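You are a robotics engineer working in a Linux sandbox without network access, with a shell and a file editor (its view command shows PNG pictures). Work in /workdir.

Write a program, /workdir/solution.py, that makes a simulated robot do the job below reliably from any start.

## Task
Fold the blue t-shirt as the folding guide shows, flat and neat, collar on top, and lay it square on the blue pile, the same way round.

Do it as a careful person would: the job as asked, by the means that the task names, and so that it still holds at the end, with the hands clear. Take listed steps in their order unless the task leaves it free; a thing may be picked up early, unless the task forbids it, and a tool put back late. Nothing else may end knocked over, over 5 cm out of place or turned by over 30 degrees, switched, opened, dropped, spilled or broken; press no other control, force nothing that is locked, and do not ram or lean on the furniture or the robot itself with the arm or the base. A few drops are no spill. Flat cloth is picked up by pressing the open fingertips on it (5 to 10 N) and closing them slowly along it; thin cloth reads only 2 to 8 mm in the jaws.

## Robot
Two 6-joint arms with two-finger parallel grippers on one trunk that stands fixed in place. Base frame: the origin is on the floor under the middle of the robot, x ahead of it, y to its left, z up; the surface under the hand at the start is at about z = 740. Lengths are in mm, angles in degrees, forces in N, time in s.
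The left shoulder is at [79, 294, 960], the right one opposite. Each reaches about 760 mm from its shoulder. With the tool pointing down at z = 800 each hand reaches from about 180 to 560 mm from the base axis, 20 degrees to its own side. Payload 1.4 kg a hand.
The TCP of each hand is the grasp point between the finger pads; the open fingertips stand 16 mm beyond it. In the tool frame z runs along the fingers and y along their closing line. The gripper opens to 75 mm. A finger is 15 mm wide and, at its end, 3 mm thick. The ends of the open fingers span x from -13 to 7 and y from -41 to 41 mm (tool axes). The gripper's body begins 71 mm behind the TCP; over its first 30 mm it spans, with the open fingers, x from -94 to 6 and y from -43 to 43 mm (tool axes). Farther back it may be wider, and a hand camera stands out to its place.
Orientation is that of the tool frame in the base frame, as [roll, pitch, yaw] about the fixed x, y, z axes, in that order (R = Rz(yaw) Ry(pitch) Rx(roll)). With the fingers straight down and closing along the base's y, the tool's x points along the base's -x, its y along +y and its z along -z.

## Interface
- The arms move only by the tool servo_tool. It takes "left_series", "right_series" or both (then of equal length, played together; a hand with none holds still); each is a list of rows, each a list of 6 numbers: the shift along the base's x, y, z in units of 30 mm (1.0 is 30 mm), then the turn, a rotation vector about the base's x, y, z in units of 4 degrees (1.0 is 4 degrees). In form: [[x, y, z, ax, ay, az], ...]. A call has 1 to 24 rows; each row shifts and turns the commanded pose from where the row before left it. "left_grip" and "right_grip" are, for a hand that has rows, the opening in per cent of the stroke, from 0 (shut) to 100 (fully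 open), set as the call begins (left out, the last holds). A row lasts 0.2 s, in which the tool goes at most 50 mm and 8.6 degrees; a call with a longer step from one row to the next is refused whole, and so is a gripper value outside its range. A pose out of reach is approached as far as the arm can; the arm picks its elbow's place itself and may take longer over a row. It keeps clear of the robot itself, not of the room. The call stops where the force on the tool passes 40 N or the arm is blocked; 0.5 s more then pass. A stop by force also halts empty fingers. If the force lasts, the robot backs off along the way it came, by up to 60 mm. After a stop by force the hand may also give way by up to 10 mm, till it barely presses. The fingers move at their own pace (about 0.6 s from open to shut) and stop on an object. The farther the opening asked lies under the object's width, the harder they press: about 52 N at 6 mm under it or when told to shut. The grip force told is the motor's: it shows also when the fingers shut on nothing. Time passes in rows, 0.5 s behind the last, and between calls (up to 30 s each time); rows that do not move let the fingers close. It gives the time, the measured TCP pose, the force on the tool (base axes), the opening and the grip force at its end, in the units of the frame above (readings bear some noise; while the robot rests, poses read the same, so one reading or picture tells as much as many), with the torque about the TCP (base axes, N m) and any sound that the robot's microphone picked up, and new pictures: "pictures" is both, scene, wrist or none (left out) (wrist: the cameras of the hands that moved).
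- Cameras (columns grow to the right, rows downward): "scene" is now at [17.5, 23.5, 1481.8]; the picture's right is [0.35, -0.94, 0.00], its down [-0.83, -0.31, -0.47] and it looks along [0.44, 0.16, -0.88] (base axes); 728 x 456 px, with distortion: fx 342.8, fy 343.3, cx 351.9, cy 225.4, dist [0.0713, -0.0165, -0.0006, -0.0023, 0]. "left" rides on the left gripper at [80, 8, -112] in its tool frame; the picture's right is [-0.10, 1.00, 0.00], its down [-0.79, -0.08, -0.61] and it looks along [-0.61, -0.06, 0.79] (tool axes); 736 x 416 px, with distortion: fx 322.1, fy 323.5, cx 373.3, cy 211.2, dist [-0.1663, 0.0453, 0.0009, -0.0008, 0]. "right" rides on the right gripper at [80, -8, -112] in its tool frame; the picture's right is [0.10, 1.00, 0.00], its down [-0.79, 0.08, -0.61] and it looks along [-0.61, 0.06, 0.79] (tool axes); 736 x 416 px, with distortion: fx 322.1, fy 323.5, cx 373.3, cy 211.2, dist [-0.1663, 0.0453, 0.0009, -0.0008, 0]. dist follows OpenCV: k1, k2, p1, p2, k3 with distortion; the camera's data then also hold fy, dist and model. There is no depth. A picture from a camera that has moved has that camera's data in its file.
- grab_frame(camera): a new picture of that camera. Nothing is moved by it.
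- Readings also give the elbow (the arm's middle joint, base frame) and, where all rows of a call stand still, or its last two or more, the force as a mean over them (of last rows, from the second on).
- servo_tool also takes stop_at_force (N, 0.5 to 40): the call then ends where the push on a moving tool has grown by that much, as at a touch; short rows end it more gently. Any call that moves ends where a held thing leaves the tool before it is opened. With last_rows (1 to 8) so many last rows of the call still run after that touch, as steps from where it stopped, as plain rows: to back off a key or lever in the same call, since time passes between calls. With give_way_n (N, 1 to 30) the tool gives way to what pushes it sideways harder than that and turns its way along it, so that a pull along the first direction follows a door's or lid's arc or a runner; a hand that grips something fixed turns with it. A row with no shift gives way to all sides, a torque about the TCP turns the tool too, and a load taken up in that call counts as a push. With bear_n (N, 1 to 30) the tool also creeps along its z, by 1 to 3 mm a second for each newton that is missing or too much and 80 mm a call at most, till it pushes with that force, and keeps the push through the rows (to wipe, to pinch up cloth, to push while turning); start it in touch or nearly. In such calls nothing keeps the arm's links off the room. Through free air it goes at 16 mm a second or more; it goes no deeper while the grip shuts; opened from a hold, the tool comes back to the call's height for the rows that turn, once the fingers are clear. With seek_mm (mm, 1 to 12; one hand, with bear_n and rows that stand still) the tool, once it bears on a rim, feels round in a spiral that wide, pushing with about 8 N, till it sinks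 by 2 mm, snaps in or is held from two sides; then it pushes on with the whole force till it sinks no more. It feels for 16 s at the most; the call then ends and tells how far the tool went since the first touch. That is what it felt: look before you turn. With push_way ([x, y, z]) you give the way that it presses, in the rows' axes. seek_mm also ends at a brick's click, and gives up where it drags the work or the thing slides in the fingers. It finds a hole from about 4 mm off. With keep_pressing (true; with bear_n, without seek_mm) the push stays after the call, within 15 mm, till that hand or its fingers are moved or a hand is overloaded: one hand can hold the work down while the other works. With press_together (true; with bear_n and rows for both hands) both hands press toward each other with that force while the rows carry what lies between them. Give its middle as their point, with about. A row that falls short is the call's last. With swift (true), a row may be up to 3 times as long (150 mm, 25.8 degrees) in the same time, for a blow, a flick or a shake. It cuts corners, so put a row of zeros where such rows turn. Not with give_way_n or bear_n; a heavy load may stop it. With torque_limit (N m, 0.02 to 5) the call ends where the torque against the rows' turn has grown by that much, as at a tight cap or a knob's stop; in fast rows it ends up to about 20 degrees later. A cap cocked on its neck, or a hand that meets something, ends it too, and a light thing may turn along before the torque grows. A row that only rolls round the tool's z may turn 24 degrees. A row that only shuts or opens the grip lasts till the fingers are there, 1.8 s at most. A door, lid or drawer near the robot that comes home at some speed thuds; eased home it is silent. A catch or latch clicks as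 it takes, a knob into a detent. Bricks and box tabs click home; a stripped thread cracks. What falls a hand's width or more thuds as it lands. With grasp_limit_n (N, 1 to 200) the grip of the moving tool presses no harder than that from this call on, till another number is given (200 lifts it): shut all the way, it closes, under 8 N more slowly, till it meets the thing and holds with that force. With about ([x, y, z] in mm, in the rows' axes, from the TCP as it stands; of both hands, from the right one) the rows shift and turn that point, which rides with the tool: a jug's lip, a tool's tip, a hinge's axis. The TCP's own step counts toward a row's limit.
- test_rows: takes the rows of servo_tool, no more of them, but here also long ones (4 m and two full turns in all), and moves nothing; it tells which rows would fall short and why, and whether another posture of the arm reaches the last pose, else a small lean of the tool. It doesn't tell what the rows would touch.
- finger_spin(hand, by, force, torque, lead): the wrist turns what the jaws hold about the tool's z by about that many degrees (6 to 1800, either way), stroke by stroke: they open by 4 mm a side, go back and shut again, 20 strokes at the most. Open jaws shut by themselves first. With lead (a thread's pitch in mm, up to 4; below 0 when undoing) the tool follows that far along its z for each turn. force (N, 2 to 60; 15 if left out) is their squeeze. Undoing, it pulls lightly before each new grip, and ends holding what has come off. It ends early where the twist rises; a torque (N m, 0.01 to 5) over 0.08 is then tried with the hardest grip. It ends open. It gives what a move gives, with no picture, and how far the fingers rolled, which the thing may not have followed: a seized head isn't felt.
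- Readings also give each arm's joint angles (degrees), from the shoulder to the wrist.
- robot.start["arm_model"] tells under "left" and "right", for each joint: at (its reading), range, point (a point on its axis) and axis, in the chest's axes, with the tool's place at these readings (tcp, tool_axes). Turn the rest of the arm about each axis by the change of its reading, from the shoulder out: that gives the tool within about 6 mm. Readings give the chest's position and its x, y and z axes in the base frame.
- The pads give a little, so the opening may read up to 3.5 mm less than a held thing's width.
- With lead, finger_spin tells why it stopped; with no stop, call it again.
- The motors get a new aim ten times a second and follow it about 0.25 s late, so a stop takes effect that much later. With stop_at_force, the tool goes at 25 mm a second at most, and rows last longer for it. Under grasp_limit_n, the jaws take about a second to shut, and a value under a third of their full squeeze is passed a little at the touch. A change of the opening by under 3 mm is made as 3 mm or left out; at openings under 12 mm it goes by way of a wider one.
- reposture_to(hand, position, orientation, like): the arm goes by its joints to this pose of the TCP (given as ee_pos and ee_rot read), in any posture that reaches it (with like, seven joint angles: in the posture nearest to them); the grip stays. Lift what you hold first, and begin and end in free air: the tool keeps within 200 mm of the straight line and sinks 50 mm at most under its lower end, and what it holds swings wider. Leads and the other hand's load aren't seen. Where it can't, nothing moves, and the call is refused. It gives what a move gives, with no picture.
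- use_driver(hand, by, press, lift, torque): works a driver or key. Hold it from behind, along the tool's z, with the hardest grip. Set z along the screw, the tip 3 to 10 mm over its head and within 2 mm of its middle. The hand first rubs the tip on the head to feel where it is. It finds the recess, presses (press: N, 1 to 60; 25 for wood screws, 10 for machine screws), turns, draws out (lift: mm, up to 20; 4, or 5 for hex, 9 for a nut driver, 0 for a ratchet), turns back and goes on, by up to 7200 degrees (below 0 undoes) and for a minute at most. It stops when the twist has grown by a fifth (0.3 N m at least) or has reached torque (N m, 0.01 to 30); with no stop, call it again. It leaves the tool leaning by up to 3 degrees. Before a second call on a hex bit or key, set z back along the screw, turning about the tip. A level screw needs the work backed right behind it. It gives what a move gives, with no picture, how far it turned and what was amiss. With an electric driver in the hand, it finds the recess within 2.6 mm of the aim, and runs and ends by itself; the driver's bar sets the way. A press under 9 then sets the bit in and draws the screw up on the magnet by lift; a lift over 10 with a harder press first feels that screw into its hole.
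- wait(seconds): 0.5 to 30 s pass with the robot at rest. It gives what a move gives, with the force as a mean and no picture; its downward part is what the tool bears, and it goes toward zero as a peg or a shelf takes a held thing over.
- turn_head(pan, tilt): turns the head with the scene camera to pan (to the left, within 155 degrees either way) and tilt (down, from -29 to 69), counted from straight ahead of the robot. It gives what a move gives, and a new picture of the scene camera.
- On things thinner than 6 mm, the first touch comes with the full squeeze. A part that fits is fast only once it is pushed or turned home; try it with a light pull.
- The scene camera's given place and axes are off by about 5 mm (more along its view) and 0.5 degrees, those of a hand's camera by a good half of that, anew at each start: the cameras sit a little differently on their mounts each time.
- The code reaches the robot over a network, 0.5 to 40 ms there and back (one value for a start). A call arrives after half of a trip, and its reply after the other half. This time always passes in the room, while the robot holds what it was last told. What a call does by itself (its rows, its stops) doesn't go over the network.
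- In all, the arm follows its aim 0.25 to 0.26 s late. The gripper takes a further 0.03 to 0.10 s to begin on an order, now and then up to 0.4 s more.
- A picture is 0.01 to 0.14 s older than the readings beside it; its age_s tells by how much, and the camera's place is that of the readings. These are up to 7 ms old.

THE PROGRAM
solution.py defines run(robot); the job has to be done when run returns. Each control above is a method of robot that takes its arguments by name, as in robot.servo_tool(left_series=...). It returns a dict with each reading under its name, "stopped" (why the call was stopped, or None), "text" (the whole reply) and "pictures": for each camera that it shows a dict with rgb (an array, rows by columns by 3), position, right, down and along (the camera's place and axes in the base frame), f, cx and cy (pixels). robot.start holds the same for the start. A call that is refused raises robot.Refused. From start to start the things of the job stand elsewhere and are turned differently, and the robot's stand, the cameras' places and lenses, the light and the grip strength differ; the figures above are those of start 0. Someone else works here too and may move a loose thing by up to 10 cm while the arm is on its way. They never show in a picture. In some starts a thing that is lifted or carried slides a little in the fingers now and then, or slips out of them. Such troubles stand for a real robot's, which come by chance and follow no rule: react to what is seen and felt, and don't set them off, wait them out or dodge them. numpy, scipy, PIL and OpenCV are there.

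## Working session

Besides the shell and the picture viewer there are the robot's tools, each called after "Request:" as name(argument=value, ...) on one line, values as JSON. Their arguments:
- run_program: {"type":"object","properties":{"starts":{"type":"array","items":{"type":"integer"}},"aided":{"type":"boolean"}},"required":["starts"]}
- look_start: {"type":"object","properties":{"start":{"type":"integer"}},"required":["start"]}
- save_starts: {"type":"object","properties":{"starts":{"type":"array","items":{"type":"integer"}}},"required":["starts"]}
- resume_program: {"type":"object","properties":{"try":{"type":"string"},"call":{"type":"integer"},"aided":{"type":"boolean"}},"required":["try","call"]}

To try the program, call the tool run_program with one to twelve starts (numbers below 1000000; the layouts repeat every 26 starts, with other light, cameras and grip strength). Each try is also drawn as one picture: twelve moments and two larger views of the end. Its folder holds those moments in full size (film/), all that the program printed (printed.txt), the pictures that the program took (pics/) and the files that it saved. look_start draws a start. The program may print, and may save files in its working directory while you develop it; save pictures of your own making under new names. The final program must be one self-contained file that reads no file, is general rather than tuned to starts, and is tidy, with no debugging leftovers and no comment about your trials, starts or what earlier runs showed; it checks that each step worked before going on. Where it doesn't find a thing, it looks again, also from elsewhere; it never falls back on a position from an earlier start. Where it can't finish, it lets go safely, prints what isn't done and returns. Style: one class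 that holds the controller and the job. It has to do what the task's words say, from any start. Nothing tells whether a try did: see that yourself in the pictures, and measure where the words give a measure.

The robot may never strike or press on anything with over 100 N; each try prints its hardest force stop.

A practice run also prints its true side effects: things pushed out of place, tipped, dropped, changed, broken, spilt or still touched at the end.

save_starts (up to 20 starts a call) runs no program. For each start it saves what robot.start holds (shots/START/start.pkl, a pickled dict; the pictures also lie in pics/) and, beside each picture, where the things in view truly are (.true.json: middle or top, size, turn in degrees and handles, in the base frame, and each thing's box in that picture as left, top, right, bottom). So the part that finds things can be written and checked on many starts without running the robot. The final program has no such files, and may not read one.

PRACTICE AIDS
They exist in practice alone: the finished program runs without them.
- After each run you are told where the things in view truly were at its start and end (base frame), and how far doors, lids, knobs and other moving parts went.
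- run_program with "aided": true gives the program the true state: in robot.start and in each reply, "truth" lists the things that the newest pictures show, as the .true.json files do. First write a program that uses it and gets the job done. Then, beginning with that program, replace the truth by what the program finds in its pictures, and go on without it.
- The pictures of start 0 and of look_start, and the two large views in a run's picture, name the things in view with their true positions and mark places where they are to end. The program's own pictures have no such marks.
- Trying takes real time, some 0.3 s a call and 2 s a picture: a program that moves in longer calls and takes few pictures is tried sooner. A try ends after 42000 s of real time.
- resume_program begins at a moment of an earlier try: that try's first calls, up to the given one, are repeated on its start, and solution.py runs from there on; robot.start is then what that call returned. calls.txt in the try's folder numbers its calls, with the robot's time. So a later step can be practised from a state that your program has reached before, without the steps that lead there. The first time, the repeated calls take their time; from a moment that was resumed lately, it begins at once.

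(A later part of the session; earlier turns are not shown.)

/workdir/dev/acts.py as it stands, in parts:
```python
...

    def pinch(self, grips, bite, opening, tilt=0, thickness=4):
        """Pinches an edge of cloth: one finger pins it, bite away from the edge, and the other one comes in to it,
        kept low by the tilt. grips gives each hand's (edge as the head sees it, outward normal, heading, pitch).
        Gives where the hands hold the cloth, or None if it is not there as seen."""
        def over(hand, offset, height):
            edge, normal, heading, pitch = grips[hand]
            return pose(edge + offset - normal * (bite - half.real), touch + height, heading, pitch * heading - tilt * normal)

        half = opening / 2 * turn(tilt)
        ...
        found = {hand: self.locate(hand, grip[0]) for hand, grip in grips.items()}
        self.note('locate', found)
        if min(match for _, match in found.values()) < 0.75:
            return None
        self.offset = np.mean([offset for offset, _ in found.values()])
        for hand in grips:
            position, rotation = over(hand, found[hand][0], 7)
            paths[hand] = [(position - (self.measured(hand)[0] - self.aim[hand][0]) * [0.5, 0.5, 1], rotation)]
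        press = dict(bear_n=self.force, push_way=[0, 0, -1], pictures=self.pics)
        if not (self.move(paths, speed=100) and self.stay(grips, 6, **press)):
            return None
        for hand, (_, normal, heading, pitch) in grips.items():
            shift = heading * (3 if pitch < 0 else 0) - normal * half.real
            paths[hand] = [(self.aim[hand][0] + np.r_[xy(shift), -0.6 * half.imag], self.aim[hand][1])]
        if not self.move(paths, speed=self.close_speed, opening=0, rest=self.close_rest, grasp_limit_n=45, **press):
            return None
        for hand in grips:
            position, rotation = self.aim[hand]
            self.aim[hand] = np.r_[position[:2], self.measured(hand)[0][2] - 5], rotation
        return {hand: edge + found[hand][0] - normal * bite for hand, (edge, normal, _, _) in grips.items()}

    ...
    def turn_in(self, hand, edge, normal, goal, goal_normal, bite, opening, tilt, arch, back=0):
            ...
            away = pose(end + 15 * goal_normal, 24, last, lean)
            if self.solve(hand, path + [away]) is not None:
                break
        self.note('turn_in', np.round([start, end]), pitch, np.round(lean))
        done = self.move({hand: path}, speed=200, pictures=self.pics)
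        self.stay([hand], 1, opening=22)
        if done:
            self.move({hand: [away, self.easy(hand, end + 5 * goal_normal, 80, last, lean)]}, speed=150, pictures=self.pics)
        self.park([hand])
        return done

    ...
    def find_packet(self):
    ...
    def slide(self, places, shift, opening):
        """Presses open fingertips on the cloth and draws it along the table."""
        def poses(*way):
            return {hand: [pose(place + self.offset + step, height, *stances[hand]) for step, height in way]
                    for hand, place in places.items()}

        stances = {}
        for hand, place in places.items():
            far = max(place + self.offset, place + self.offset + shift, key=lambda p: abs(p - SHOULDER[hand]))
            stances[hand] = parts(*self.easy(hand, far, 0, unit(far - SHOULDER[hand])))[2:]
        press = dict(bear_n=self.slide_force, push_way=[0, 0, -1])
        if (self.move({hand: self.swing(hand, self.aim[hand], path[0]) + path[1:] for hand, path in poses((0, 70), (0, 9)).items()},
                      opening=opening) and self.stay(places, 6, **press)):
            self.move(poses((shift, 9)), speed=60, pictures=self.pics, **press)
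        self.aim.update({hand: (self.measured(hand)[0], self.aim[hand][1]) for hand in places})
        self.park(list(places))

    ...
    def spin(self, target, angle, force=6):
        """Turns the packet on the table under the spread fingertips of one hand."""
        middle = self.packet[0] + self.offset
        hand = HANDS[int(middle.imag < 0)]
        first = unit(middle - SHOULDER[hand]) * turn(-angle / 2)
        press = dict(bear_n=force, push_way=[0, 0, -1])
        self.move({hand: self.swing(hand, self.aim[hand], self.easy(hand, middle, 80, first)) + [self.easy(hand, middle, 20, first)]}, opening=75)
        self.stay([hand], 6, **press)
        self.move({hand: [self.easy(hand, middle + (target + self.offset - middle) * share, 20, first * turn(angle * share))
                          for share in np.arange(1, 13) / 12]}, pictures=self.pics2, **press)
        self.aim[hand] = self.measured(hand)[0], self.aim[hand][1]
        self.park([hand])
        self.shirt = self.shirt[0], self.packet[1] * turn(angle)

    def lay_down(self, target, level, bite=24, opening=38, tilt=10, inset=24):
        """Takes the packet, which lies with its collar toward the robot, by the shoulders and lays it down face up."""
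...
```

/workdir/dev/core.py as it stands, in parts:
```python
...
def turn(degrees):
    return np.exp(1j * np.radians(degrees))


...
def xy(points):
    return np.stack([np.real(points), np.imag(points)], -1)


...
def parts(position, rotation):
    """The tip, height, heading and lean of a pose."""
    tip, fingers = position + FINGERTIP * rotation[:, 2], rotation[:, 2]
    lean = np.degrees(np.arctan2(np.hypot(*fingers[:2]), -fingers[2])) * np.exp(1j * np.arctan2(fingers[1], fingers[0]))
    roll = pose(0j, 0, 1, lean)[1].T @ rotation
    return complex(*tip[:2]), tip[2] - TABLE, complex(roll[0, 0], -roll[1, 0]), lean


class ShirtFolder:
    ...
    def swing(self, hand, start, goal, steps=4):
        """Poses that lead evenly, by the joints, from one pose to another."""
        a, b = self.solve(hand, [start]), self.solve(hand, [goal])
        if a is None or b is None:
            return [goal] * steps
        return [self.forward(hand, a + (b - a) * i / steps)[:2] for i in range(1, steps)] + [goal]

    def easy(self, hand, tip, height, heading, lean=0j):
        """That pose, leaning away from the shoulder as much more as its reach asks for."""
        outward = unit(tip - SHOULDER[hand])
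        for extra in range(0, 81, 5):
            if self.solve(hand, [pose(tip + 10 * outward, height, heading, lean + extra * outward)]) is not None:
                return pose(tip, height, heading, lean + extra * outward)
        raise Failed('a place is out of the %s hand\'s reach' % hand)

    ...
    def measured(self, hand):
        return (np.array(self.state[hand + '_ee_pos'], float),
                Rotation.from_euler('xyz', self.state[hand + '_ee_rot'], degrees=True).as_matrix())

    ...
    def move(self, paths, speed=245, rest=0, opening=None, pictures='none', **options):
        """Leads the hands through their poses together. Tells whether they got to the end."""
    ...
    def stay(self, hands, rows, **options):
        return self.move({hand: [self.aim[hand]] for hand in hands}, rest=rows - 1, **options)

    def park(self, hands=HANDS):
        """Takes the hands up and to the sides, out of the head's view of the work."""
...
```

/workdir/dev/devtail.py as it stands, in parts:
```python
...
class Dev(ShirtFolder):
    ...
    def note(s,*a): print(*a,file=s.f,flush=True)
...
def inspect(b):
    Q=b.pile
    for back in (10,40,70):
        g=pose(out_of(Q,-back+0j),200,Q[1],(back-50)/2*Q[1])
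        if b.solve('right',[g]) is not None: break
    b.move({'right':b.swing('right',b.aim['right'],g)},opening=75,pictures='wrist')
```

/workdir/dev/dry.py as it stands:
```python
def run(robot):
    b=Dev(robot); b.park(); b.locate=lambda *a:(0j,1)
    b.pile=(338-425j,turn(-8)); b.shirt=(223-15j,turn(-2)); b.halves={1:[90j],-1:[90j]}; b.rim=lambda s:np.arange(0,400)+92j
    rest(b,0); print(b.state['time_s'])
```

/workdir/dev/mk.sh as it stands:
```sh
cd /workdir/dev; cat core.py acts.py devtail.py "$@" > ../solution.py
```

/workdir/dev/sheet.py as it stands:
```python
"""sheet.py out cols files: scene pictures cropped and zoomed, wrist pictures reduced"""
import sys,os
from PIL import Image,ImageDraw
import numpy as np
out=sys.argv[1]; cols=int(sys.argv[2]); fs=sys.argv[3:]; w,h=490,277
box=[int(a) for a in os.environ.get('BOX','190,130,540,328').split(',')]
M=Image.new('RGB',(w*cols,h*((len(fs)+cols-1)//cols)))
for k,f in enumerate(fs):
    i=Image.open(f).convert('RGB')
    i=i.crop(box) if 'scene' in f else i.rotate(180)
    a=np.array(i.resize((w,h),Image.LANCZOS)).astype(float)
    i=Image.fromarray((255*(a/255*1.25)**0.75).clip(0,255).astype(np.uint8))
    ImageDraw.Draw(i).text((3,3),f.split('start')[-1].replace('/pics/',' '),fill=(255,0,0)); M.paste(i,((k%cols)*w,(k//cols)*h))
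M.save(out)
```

Request:
resume_program(try="029_start336", call=64, aided=true)

```text
start 336: the program ran to its end; ended at 138 s after 10 calls; force stops 0; side effects: family tee is still touched; picture: runs/037_start336/film.png
truly, at the start (base frame, mm): blue t-shirt middle [454.0, -22.0, 742.0], its own corners (two of the hem, then the upper outer ends) [[218.0, -183.0, 742.0], [227.0, 150.0, 742.0], [573.0, 227.0, 742.0], [563.0, -277.0, 743.0]], the middle of its top edge [657.0, -27.0, 742.0], 100% lying open; folded blue t-shirt middle [338.0, -425.0, 792.0], turned -98.0 degrees; folded blue t-shirt middle [340.0, -433.0, 771.0], turned -97.0 degrees; folded blue t-shirt middle [346.0, -430.0, 750.0], turned -100.0 degrees; folding guide middle [756.0, -175.0, 873.0], turned -95.0 degrees
truly, at the end (base frame, mm): blue t-shirt middle [393.0, -38.0, 752.0], its own corners (two of the hem, then the upper outer ends) [[317.0, 33.0, 747.0], [283.0, -43.0, 747.0], [398.0, 30.0, 749.0], [348.0, -73.0, 752.0]], the middle of its top edge [290.0, -2.0, 742.0], 27% lying open; folded blue t-shirt middle [346.0, -430.0, 750.0], turned -100.0 degrees; folded blue t-shirt middle [338.0, -425.0, 792.0], turned -98.0 degrees; folded blue t-shirt middle [340.0, -433.0, 771.0], turned -97.0 degrees
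FAILED end
```

```bash
cd /workdir; cut -c1-300 runs/037_start336/log.txt | sed 's/real.*//' | grep -v " park ";  BOX=200,110,550,308 python3 dev/sheet.py /tmp/b.png 3 runs/037_start336/pics/*.png
```

```text
1 look {'centre': [406.0, -17.0, 752.0], 'corners': [[327.0, 82.0, 751.0], [305.0, -99.0, 759.0], [503.0, -117.0, 747.0], [516.0, 65.0, 777.0]], 'top_z': 782.0, 'own_corners': [[500.0, -63.0, 748.0], [518.0, 20.0, 747.0], [418.0, -83.0, 749.0], [444.0, 24.0, 752.0]], 'neck': [519.0, -22.0, 742.0]} P
packet (407-13j) -4.0 (209+185j)
2 spin r t 117.8 [408.9 -13.2 780.2] off [-1.8  1.8  4.2] F [0.5, 1.2, 0.8] w 75.0  
3 spin.stay r t 119.5 [408.6 -13.9 765.3] off [ -2.1   1.1 -10.7] F [-1.9, -1.6, 5.1] w 75.0  
4 spin r t 124.8 [393.9 -25.2 769. ] off [ 4.9 -8.2 -7. ] F [2.1, -0.9, 9.0] w 74.7  
6 look {'centre': [390.0, -38.0, 752.0], 'corners': [[261.0, -80.0, 744.0], [437.0, -153.0, 752.0], [508.0, 14.0, 760.0], [327.0, 86.0, 746.0]], 'top_z': 782.0, 'own_corners': [[313.0, 31.0, 747.0], [279.0, -42.0, 746.0], [395.0, 31.0, 749.0], [346.0, -73.0, 751.0]], 'neck': [286.0, -2.0, 742.0]} PI
packet (378-30j) 161.6 (215+186j)
7 pinch l t 134.4 [307.6  75.2 788.3] off [-2.5  3.2 -0. ] F [-0.3, -0.3, 1.9] w 37.5  
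7 pinch r t 134.4 [252.7 -60.3 784.4] off [-5.5  6.6 -3.9] F [-0.8, -0.6, 1.6] w 38.1  
locate {'left': (np.complex128(11+16j), np.float64(0.9078636335378769)), 'right': (np.complex128(8+1j), np.float64(0.9656845496041297))}
8 pinch l t 135.3 [316.   91.6 771.4] off [-2.3  3.3  0.1] F [-0.9, -0.2, 2.2] w 37.5  
8 pinch r t 135.3 [258.2 -60.5 769.4] off [-6.7  6.7 -5.8] F [-1.2, 0.4, 1.5] w 38.1  
9 pinch.stay l t 137.0 [314.8  91.2 754.9] off [ -3.5   2.9 -16.4] F [-3.7, 6.6, 21.7] w 37.5  
9 pinch.stay r t 137.0 [261.1 -57.2 766.7] off [-3.8 10.  -8.5] F [-0.4, 0.5, 0.1] w 38.1  
10 pinch l t 138.3 [332.4  83.8 757.1] off [ -3.4   2.  -12.3] F [-1.3, 0.8, 0.2] w 0.0  
10 pinch r t 138.3 [276.2 -65.2 764.4] off [-6.2  8.6 -8.9] F [-1.7, -1.4, 3.1] w 0.0  
```

View /tmp/b.png

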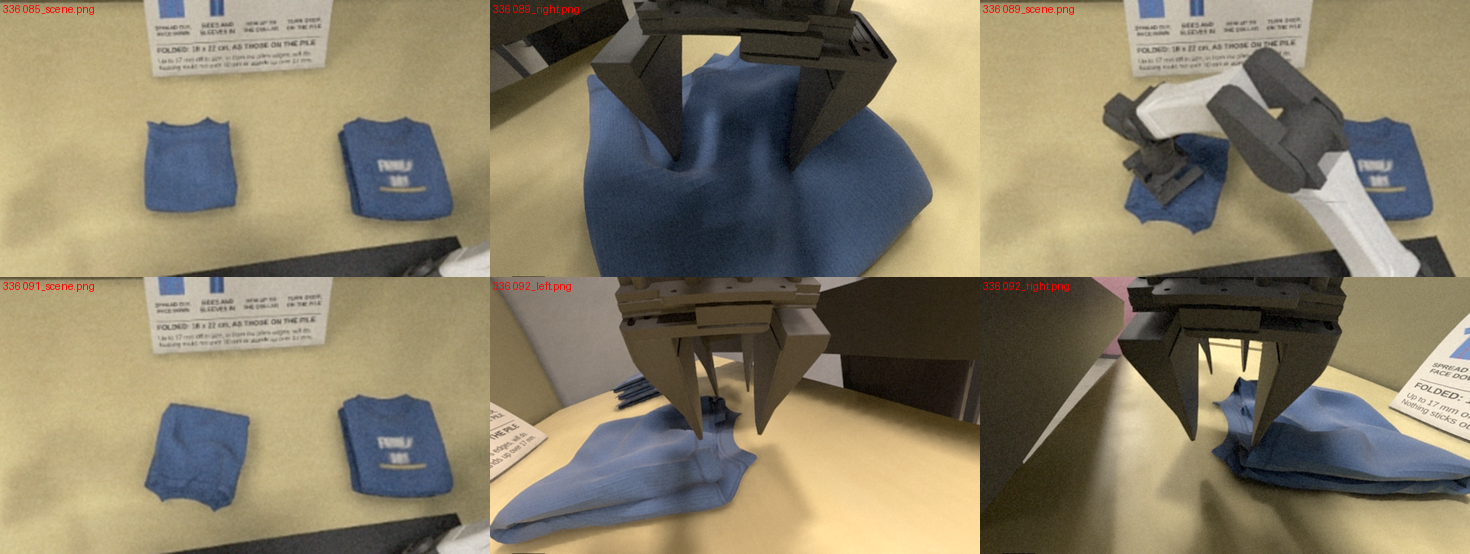

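```bash
cd /workdir; python3 - <<'EOF'
a=open('dev/acts.py').read()
a=a.replace('''    def pinch(self,''','''    def press(self, paths, force, **options):
        """Leads the hands through their poses while they bear down on what is under them."""
        done = self.move(paths, bear_n=force, push_way=[0, 0, -1], **options)
        for hand in paths:
            position, rotation = self.aim[hand]
            self.aim[hand] = np.r_[position[:2], self.measured(hand)[0][2] - 4 * done], rotation
        return done

    def touch(self, hands, force):
        """Lowers the hands till they bear on what is under them."""
        return any(self.press({hand: [self.aim[hand]] for hand in hands}, force, rest=6, pictures=self.pics) for _ in range(2))

    def pinch(self,''',1)
a=a.replace('''        press = dict(bear_n=self.force, push_way=[0, 0, -1], pictures=self.pics)
        if not (self.move(paths, speed=100) and self.stay(grips, 6, **press)):''','''        if not (self.move(paths, speed=100) and self.touch(grips, 5)):''')
a=a.replace('''        if not self.move(paths, speed=self.close_speed, opening=0, rest=self.close_rest, grasp_limit_n=45, **press):
            return None
        for hand in grips:
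            position, rotation = self.aim[hand]
            self.aim[hand] = np.r_[position[:2], self.measured(hand)[0][2] - 5], rotation
''','''        if not self.press(paths, self.force, speed=40, opening=0, rest=1, grasp_limit_n=45, pictures=self.pics):
            return None
''')
a=a.replace('''        press = dict(bear_n=self.slide_force, push_way=[0, 0, -1])
''','').replace('''and self.stay(places, 6, **press)):
            self.move(poses((shift, 9)), speed=60, pictures=self.pics, **press)
        self.aim.update({hand: (self.measured(hand)[0], self.aim[hand][1]) for hand in places})
''','''and self.touch(places, 5)):
            self.press({hand: [(self.aim[hand][0] + np.r_[xy(shift), 0], self.aim[hand][1])] for hand in places}, 6, speed=60)
''')
i=a.index("        press = dict(bear_n=force"); j=a.index("        self.park([hand])\n        self.shirt = self.shirt[0], self.packet")
a=a[:i]+'''        self.move({hand: self.swing(hand, self.aim[hand], self.easy(hand, middle, 80, first)) + [self.easy(hand, middle, 20, first)]}, opening=75)
        self.touch([hand], 5)
        height = parts(*self.aim[hand])[1]
        self.press({hand: [self.easy(hand, middle + (target + self.offset - middle) * share, height, first * turn(angle * share))
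                           for share in np.arange(1, 13) / 12]}, force)
'''+a[j:]
open('dev/acts.py','w').write(a)
EOF
cat > dev/e16.py <<'EOF'
def rest(b,v):
    b.find_packet(); b.spin(395-15j,195-np.angle(b.packet[1],deg=True)); b.find_packet(); b.pics='wrist'
    loc=b.locate
    def locate(h,p):
        o,m=loc(h,p); b.note('raw',o); return complex(o.real,b.offset.imag+0.3*(o.imag-b.offset.imag)),m
    b.locate=locate
    b.lay_down((400-15j,1+0j),0,bite=32,opening=46,tilt=16); b.shirt=(0j,1+0j); b.find_packet(); b.pile=b.packet; inspect(b)
def run(robot):
    b=Dev(robot); b.shirt=(0j,1+0j); b.offset=4-2j
    try: rest(b,0)
    except Failed as e: print('FAILED',e)
EOF
sh dev/mk.sh e16.py dry.py; python3 dev/fake.py 24 /workdir/runs/029_start336/pics/082_scene.png | tail; sh dev/mk.sh e16.py
```

```text
44.80000000000001
time 44.80000000000001
```

Request:
resume_program(try="029_start336", call=64, aided=true)

```text
start 336: the program ran to its end; ended at 158 s after 19 calls; force stops 1, the hardest at 46 N; side effects: none; picture: runs/038_start336/film.png
truly, at the start (base frame, mm): blue t-shirt middle [454.0, -22.0, 742.0], its own corners (two of the hem, then the upper outer ends) [[218.0, -183.0, 742.0], [227.0, 150.0, 742.0], [573.0, 227.0, 742.0], [563.0, -277.0, 743.0]], the middle of its top edge [657.0, -27.0, 742.0], 100% lying open; folded blue t-shirt middle [338.0, -425.0, 792.0], turned -98.0 degrees; folded blue t-shirt middle [340.0, -433.0, 771.0], turned -97.0 degrees; folded blue t-shirt middle [346.0, -430.0, 750.0], turned -100.0 degrees; folding guide middle [756.0, -175.0, 873.0], turned -95.0 degrees
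truly, at the end (base frame, mm): blue t-shirt middle [402.0, -29.0, 757.0], its own corners (two of the hem, then the upper outer ends) [[489.0, 41.0, 769.0], [490.0, -61.0, 754.0], [388.0, 30.0, 746.0], [365.0, -84.0, 749.0]], the middle of its top edge [290.0, -32.0, 742.0], 27% lying open; folded blue t-shirt middle [338.0, -425.0, 792.0], turned -98.0 degrees
```

```bash
cd /workdir; cut -c1-300 runs/038_start336/log.txt | sed 's/real.*//' | grep -v " park " | tail -n +6;  BOX=200,110,550,308 python3 dev/sheet.py /tmp/b.png 3 $(ls runs/038_start336/pics/*.png | tail -n +2)
```

```text
7 look {'centre': [401.0, -38.0, 752.0], 'corners': [[307.0, 64.0, 746.0], [288.0, -114.0, 744.0], [478.0, -136.0, 752.0], [500.0, 46.0, 749.0]], 'top_z': 785.0, 'own_corners': [[308.0, 8.0, 747.0], [292.0, -73.0, 746.0], [388.0, 29.0, 749.0], [366.0, -83.0, 749.0]], 'neck': [291.0, -32.0, 742.0]} P
packet (388-33j) 178.2 (217+187j)
8 pinch l t 135.7 [297.2  48.1 786.8] off [-1.   1.9  1.9] F [-0.5, 0.0, 2.1] w 45.6  
8 pinch r t 135.7 [ 283.2 -104.2  781.7] off [-1.9 -1.1 -3.2] F [0.4, 0.0, 1.0] w 46.2  
raw (9+17j)
raw (6-4j)
locate {'left': ((9+3.7j), np.float64(0.9023885382382296)), 'right': ((6-2.6j), np.float64(0.9954360144802261))}
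9 pinch l t 136.7 [301.6  54.  767.1] off [-2.1  3.1  1.1] F [-0.3, -0.9, 1.3] w 45.6  
9 pinch r t 136.7 [ 285.2 -103.5  768.2] off [-2.8 -0.4 -2.9] F [-0.8, -0.1, 1.2] w 46.2  
10 press l t 138.0 [301.   53.7 760.6] off [-2.7  2.8 -5.4] F [0.3, -0.2, -0.8] w 45.6 stopped in row 4 (right hand): the force on the tool passed its limit at 46 N (the reading 
10 press r t 138.0 [ 284.3 -103.1  764.9] off [-3.7 -0.  -6.2] F [-2.7, -5.9, 18.3] w 45.9 stopped in row 4 (right hand): the force on the tool passed its limit at 46 N (the reading 
11 press l t 139.9 [300.3  53.4 762. ] off [-0.7 -0.3  1.4] F [-0.6, 1.0, 1.3] w 45.6  
11 press r t 139.9 [ 284.  -103.2  773.5] off [-0.3 -0.1  8.6] F [0.0, -0.1, -2.5] w 46.2  
12 press l t 141.3 [323.3  49.6 757.3] off [ 0.3 -2.2  3.1] F [-0.8, 1.1, 1.9] w 2.7  
12 press r t 141.3 [ 306.2 -105.2  770.4] off [-0.1 -0.2  4.7] F [0.3, 0.3, 2.5] w 2.4  
13 both l t 143.8 [434.1  49.6 971. ] off [0.3 1.  2.1] F [-3.6, 1.3, -1.1] w 2.4  
13 both r t 143.8 [ 428.7 -113.2  971.5] off [-0.1 -1.3  2.6] F [-4.9, -1.1, -1.4] w 2.1  
14 both l t 147.8 [490.8  66.4 781.4] off [-0.8  0.1  4.5] F [-5.9, 1.8, 0.5] w 2.4  
14 both r t 147.8 [489.3 -96.1 781.3] off [-2.3 -0.9  4.3] F [-6.2, -0.4, 0.1] w 2.1  
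15 lay_down.stay l t 148.8 [491.   66.3 780.3] off [-0.6 -0.   3.4] F [1.4, -0.6, 0.6] w 26.4  
15 lay_down.stay r t 148.8 [490.3 -95.9 780.9] off [-1.3 -0.7  3.9] F [-4.5, -0.1, 0.6] w 26.1  
16 both l t 149.7 [507.7  67.3 777.5] off [-2.7  0.4  0.6] F [-0.5, 0.4, -0.7] w 26.4  
16 both r t 149.7 [509.5 -95.3 779.4] off [-0.9  0.4  2.5] F [-1.3, -0.3, -0.8] w 26.1  
18 look {'centre': [402.0, -29.0, 757.0], 'corners': [[309.0, 63.0, 749.0], [294.0, -118.0, 747.0], [488.0, -116.0, 742.0], [494.0, 71.0, 751.0]], 'top_z': 803.0, 'own_corners': [[489.0, 41.0, 769.0], [490.0, -61.0, 754.0], [388.0, 30.0, 746.0], [365.0, -84.0, 749.0]], 'neck': [290.0, -32.0, 742.0]}
packet (382-21j) -3.3 (203+196j)
19 inspect r t 158.1 [308.  -15.8 960.7] off [-1.4  1.5  4.9] F [-1.9, -2.8, -1.2] w 75.0  
```

View /tmp/b.png

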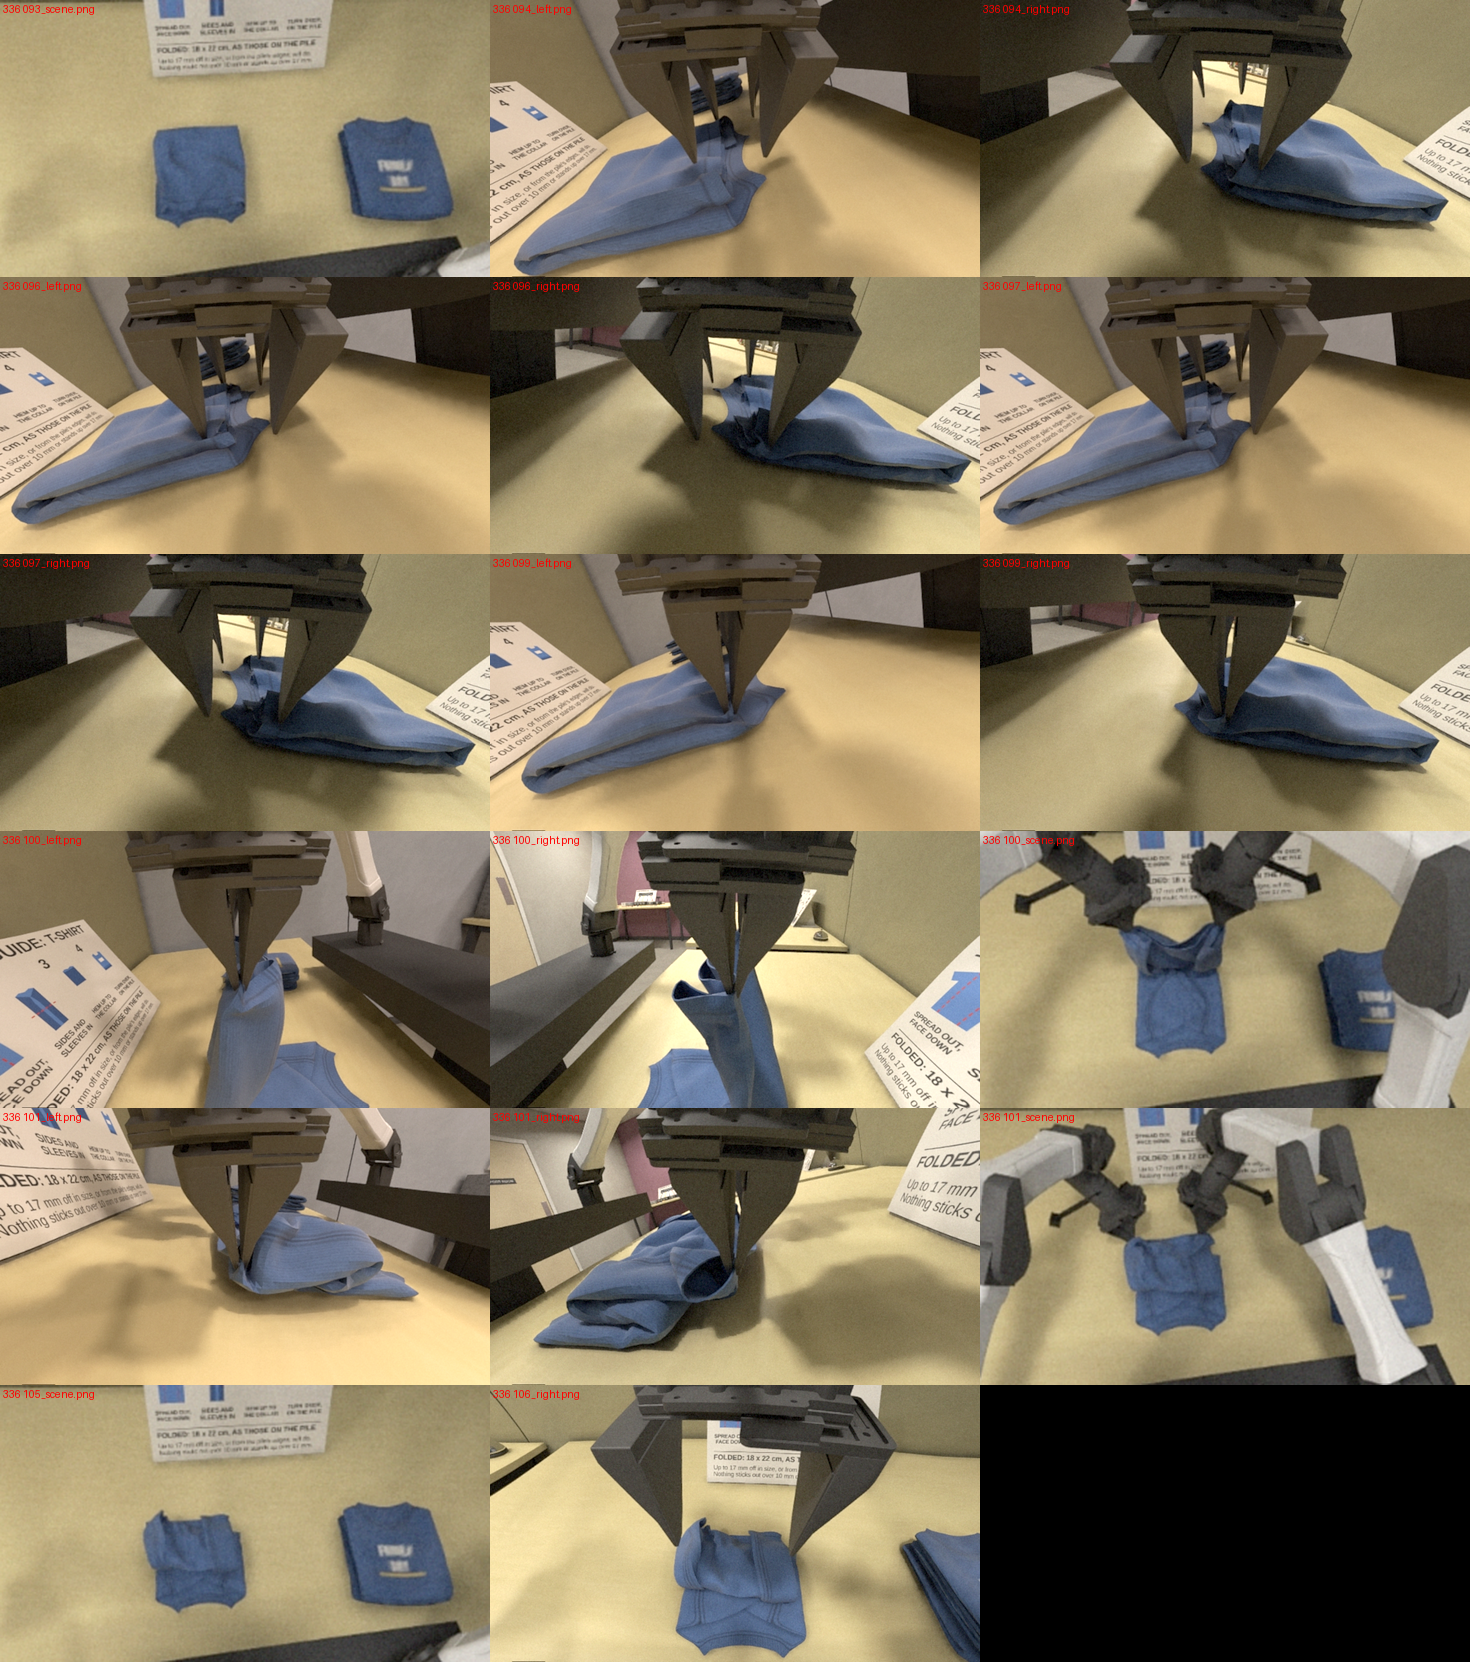

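```bash
cd /workdir; ls dev runs | head -120; wc -l dev/*.py
```

```text
dev:
acts.py
acts_old.py
acts_v2.py
bot2.py
core.py
crop.py
devtail.py
dry.py
e1.py
e10.py
e11.py
e12.py
e13.py
e14.py
e15.py
e16.py
e2.py
e3.py
e4.py
e5.py
e6.py
e7.py
e8.py
e9.py
fake.py
hem.py
kin.py
lib.py
mk.sh
mont.py
p1.py
p2.py
p3.py
pinches.py
see.py
sheet.py
stack.py
tops.py
topv.py
vis.py

runs:
003_start7
004_start2
004_start28
004_start54
005_start102
005_start128
005_start154
005_start24
005_start50
005_start76
006_start102
006_start24
006_start50
006_start76
007_start11
007_start115
007_start141
007_start37
007_start63
007_start89
008_start11
008_start115
008_start141
008_start167
008_start193
008_start219
008_start245
008_start271
008_start297
008_start37
008_start63
008_start89
009_start11
009_start2
009_start24
009_start37
010_start11
010_start115
010_start141
010_start37
010_start63
010_start89
011_start24
012_start24
013_start24
014_start24
015_start24
016_start24
017_start24
018_start24
019_start24
020_start24
021_start24
022_start24
023_start24
024_start24
025_start24
026_start24
027_start11
027_start115
027_start141
027_start37
027_start63
027_start89
028_start180
028_start203
028_start217
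028_start259
028_start272
028_start301
029_start336
029_start359
029_start373
029_start415
029_start428
029_start457
030_start24
   300 dev/acts.py
   170 dev/acts_old.py
   239 dev/acts_v2.py
    86 dev/bot2.py
   352 dev/core.py
    11 dev/crop.py
    45 dev/devtail.py
     4 dev/dry.py
    26 dev/e1.py
    22 dev/e10.py
    13 dev/e11.py
    17 dev/e12.py
    31 dev/e13.py
    22 dev/e14.py
    22 dev/e15.py
    11 dev/e16.py
    16 dev/e2.py
    21 dev/e3.py
    21 dev/e4.py
     5 dev/e5.py
    12 dev/e6.py
    34 dev/e7.py
    11 dev/e8.py
     4 dev/e9.py
    30 dev/fake.py
    31 dev/hem.py
    49 dev/kin.py
   102 dev/lib.py
     9 dev/mont.py
    16 dev/p1.py
    22 dev/p2.py
    14 dev/p3.py
    13 dev/pinches.py
    62 dev/see.py
    14 dev/sheet.py
     5 dev/stack.py
    15 dev/tops.py
     9 dev/topv.py
    28 dev/vis.py
  1914 total
```

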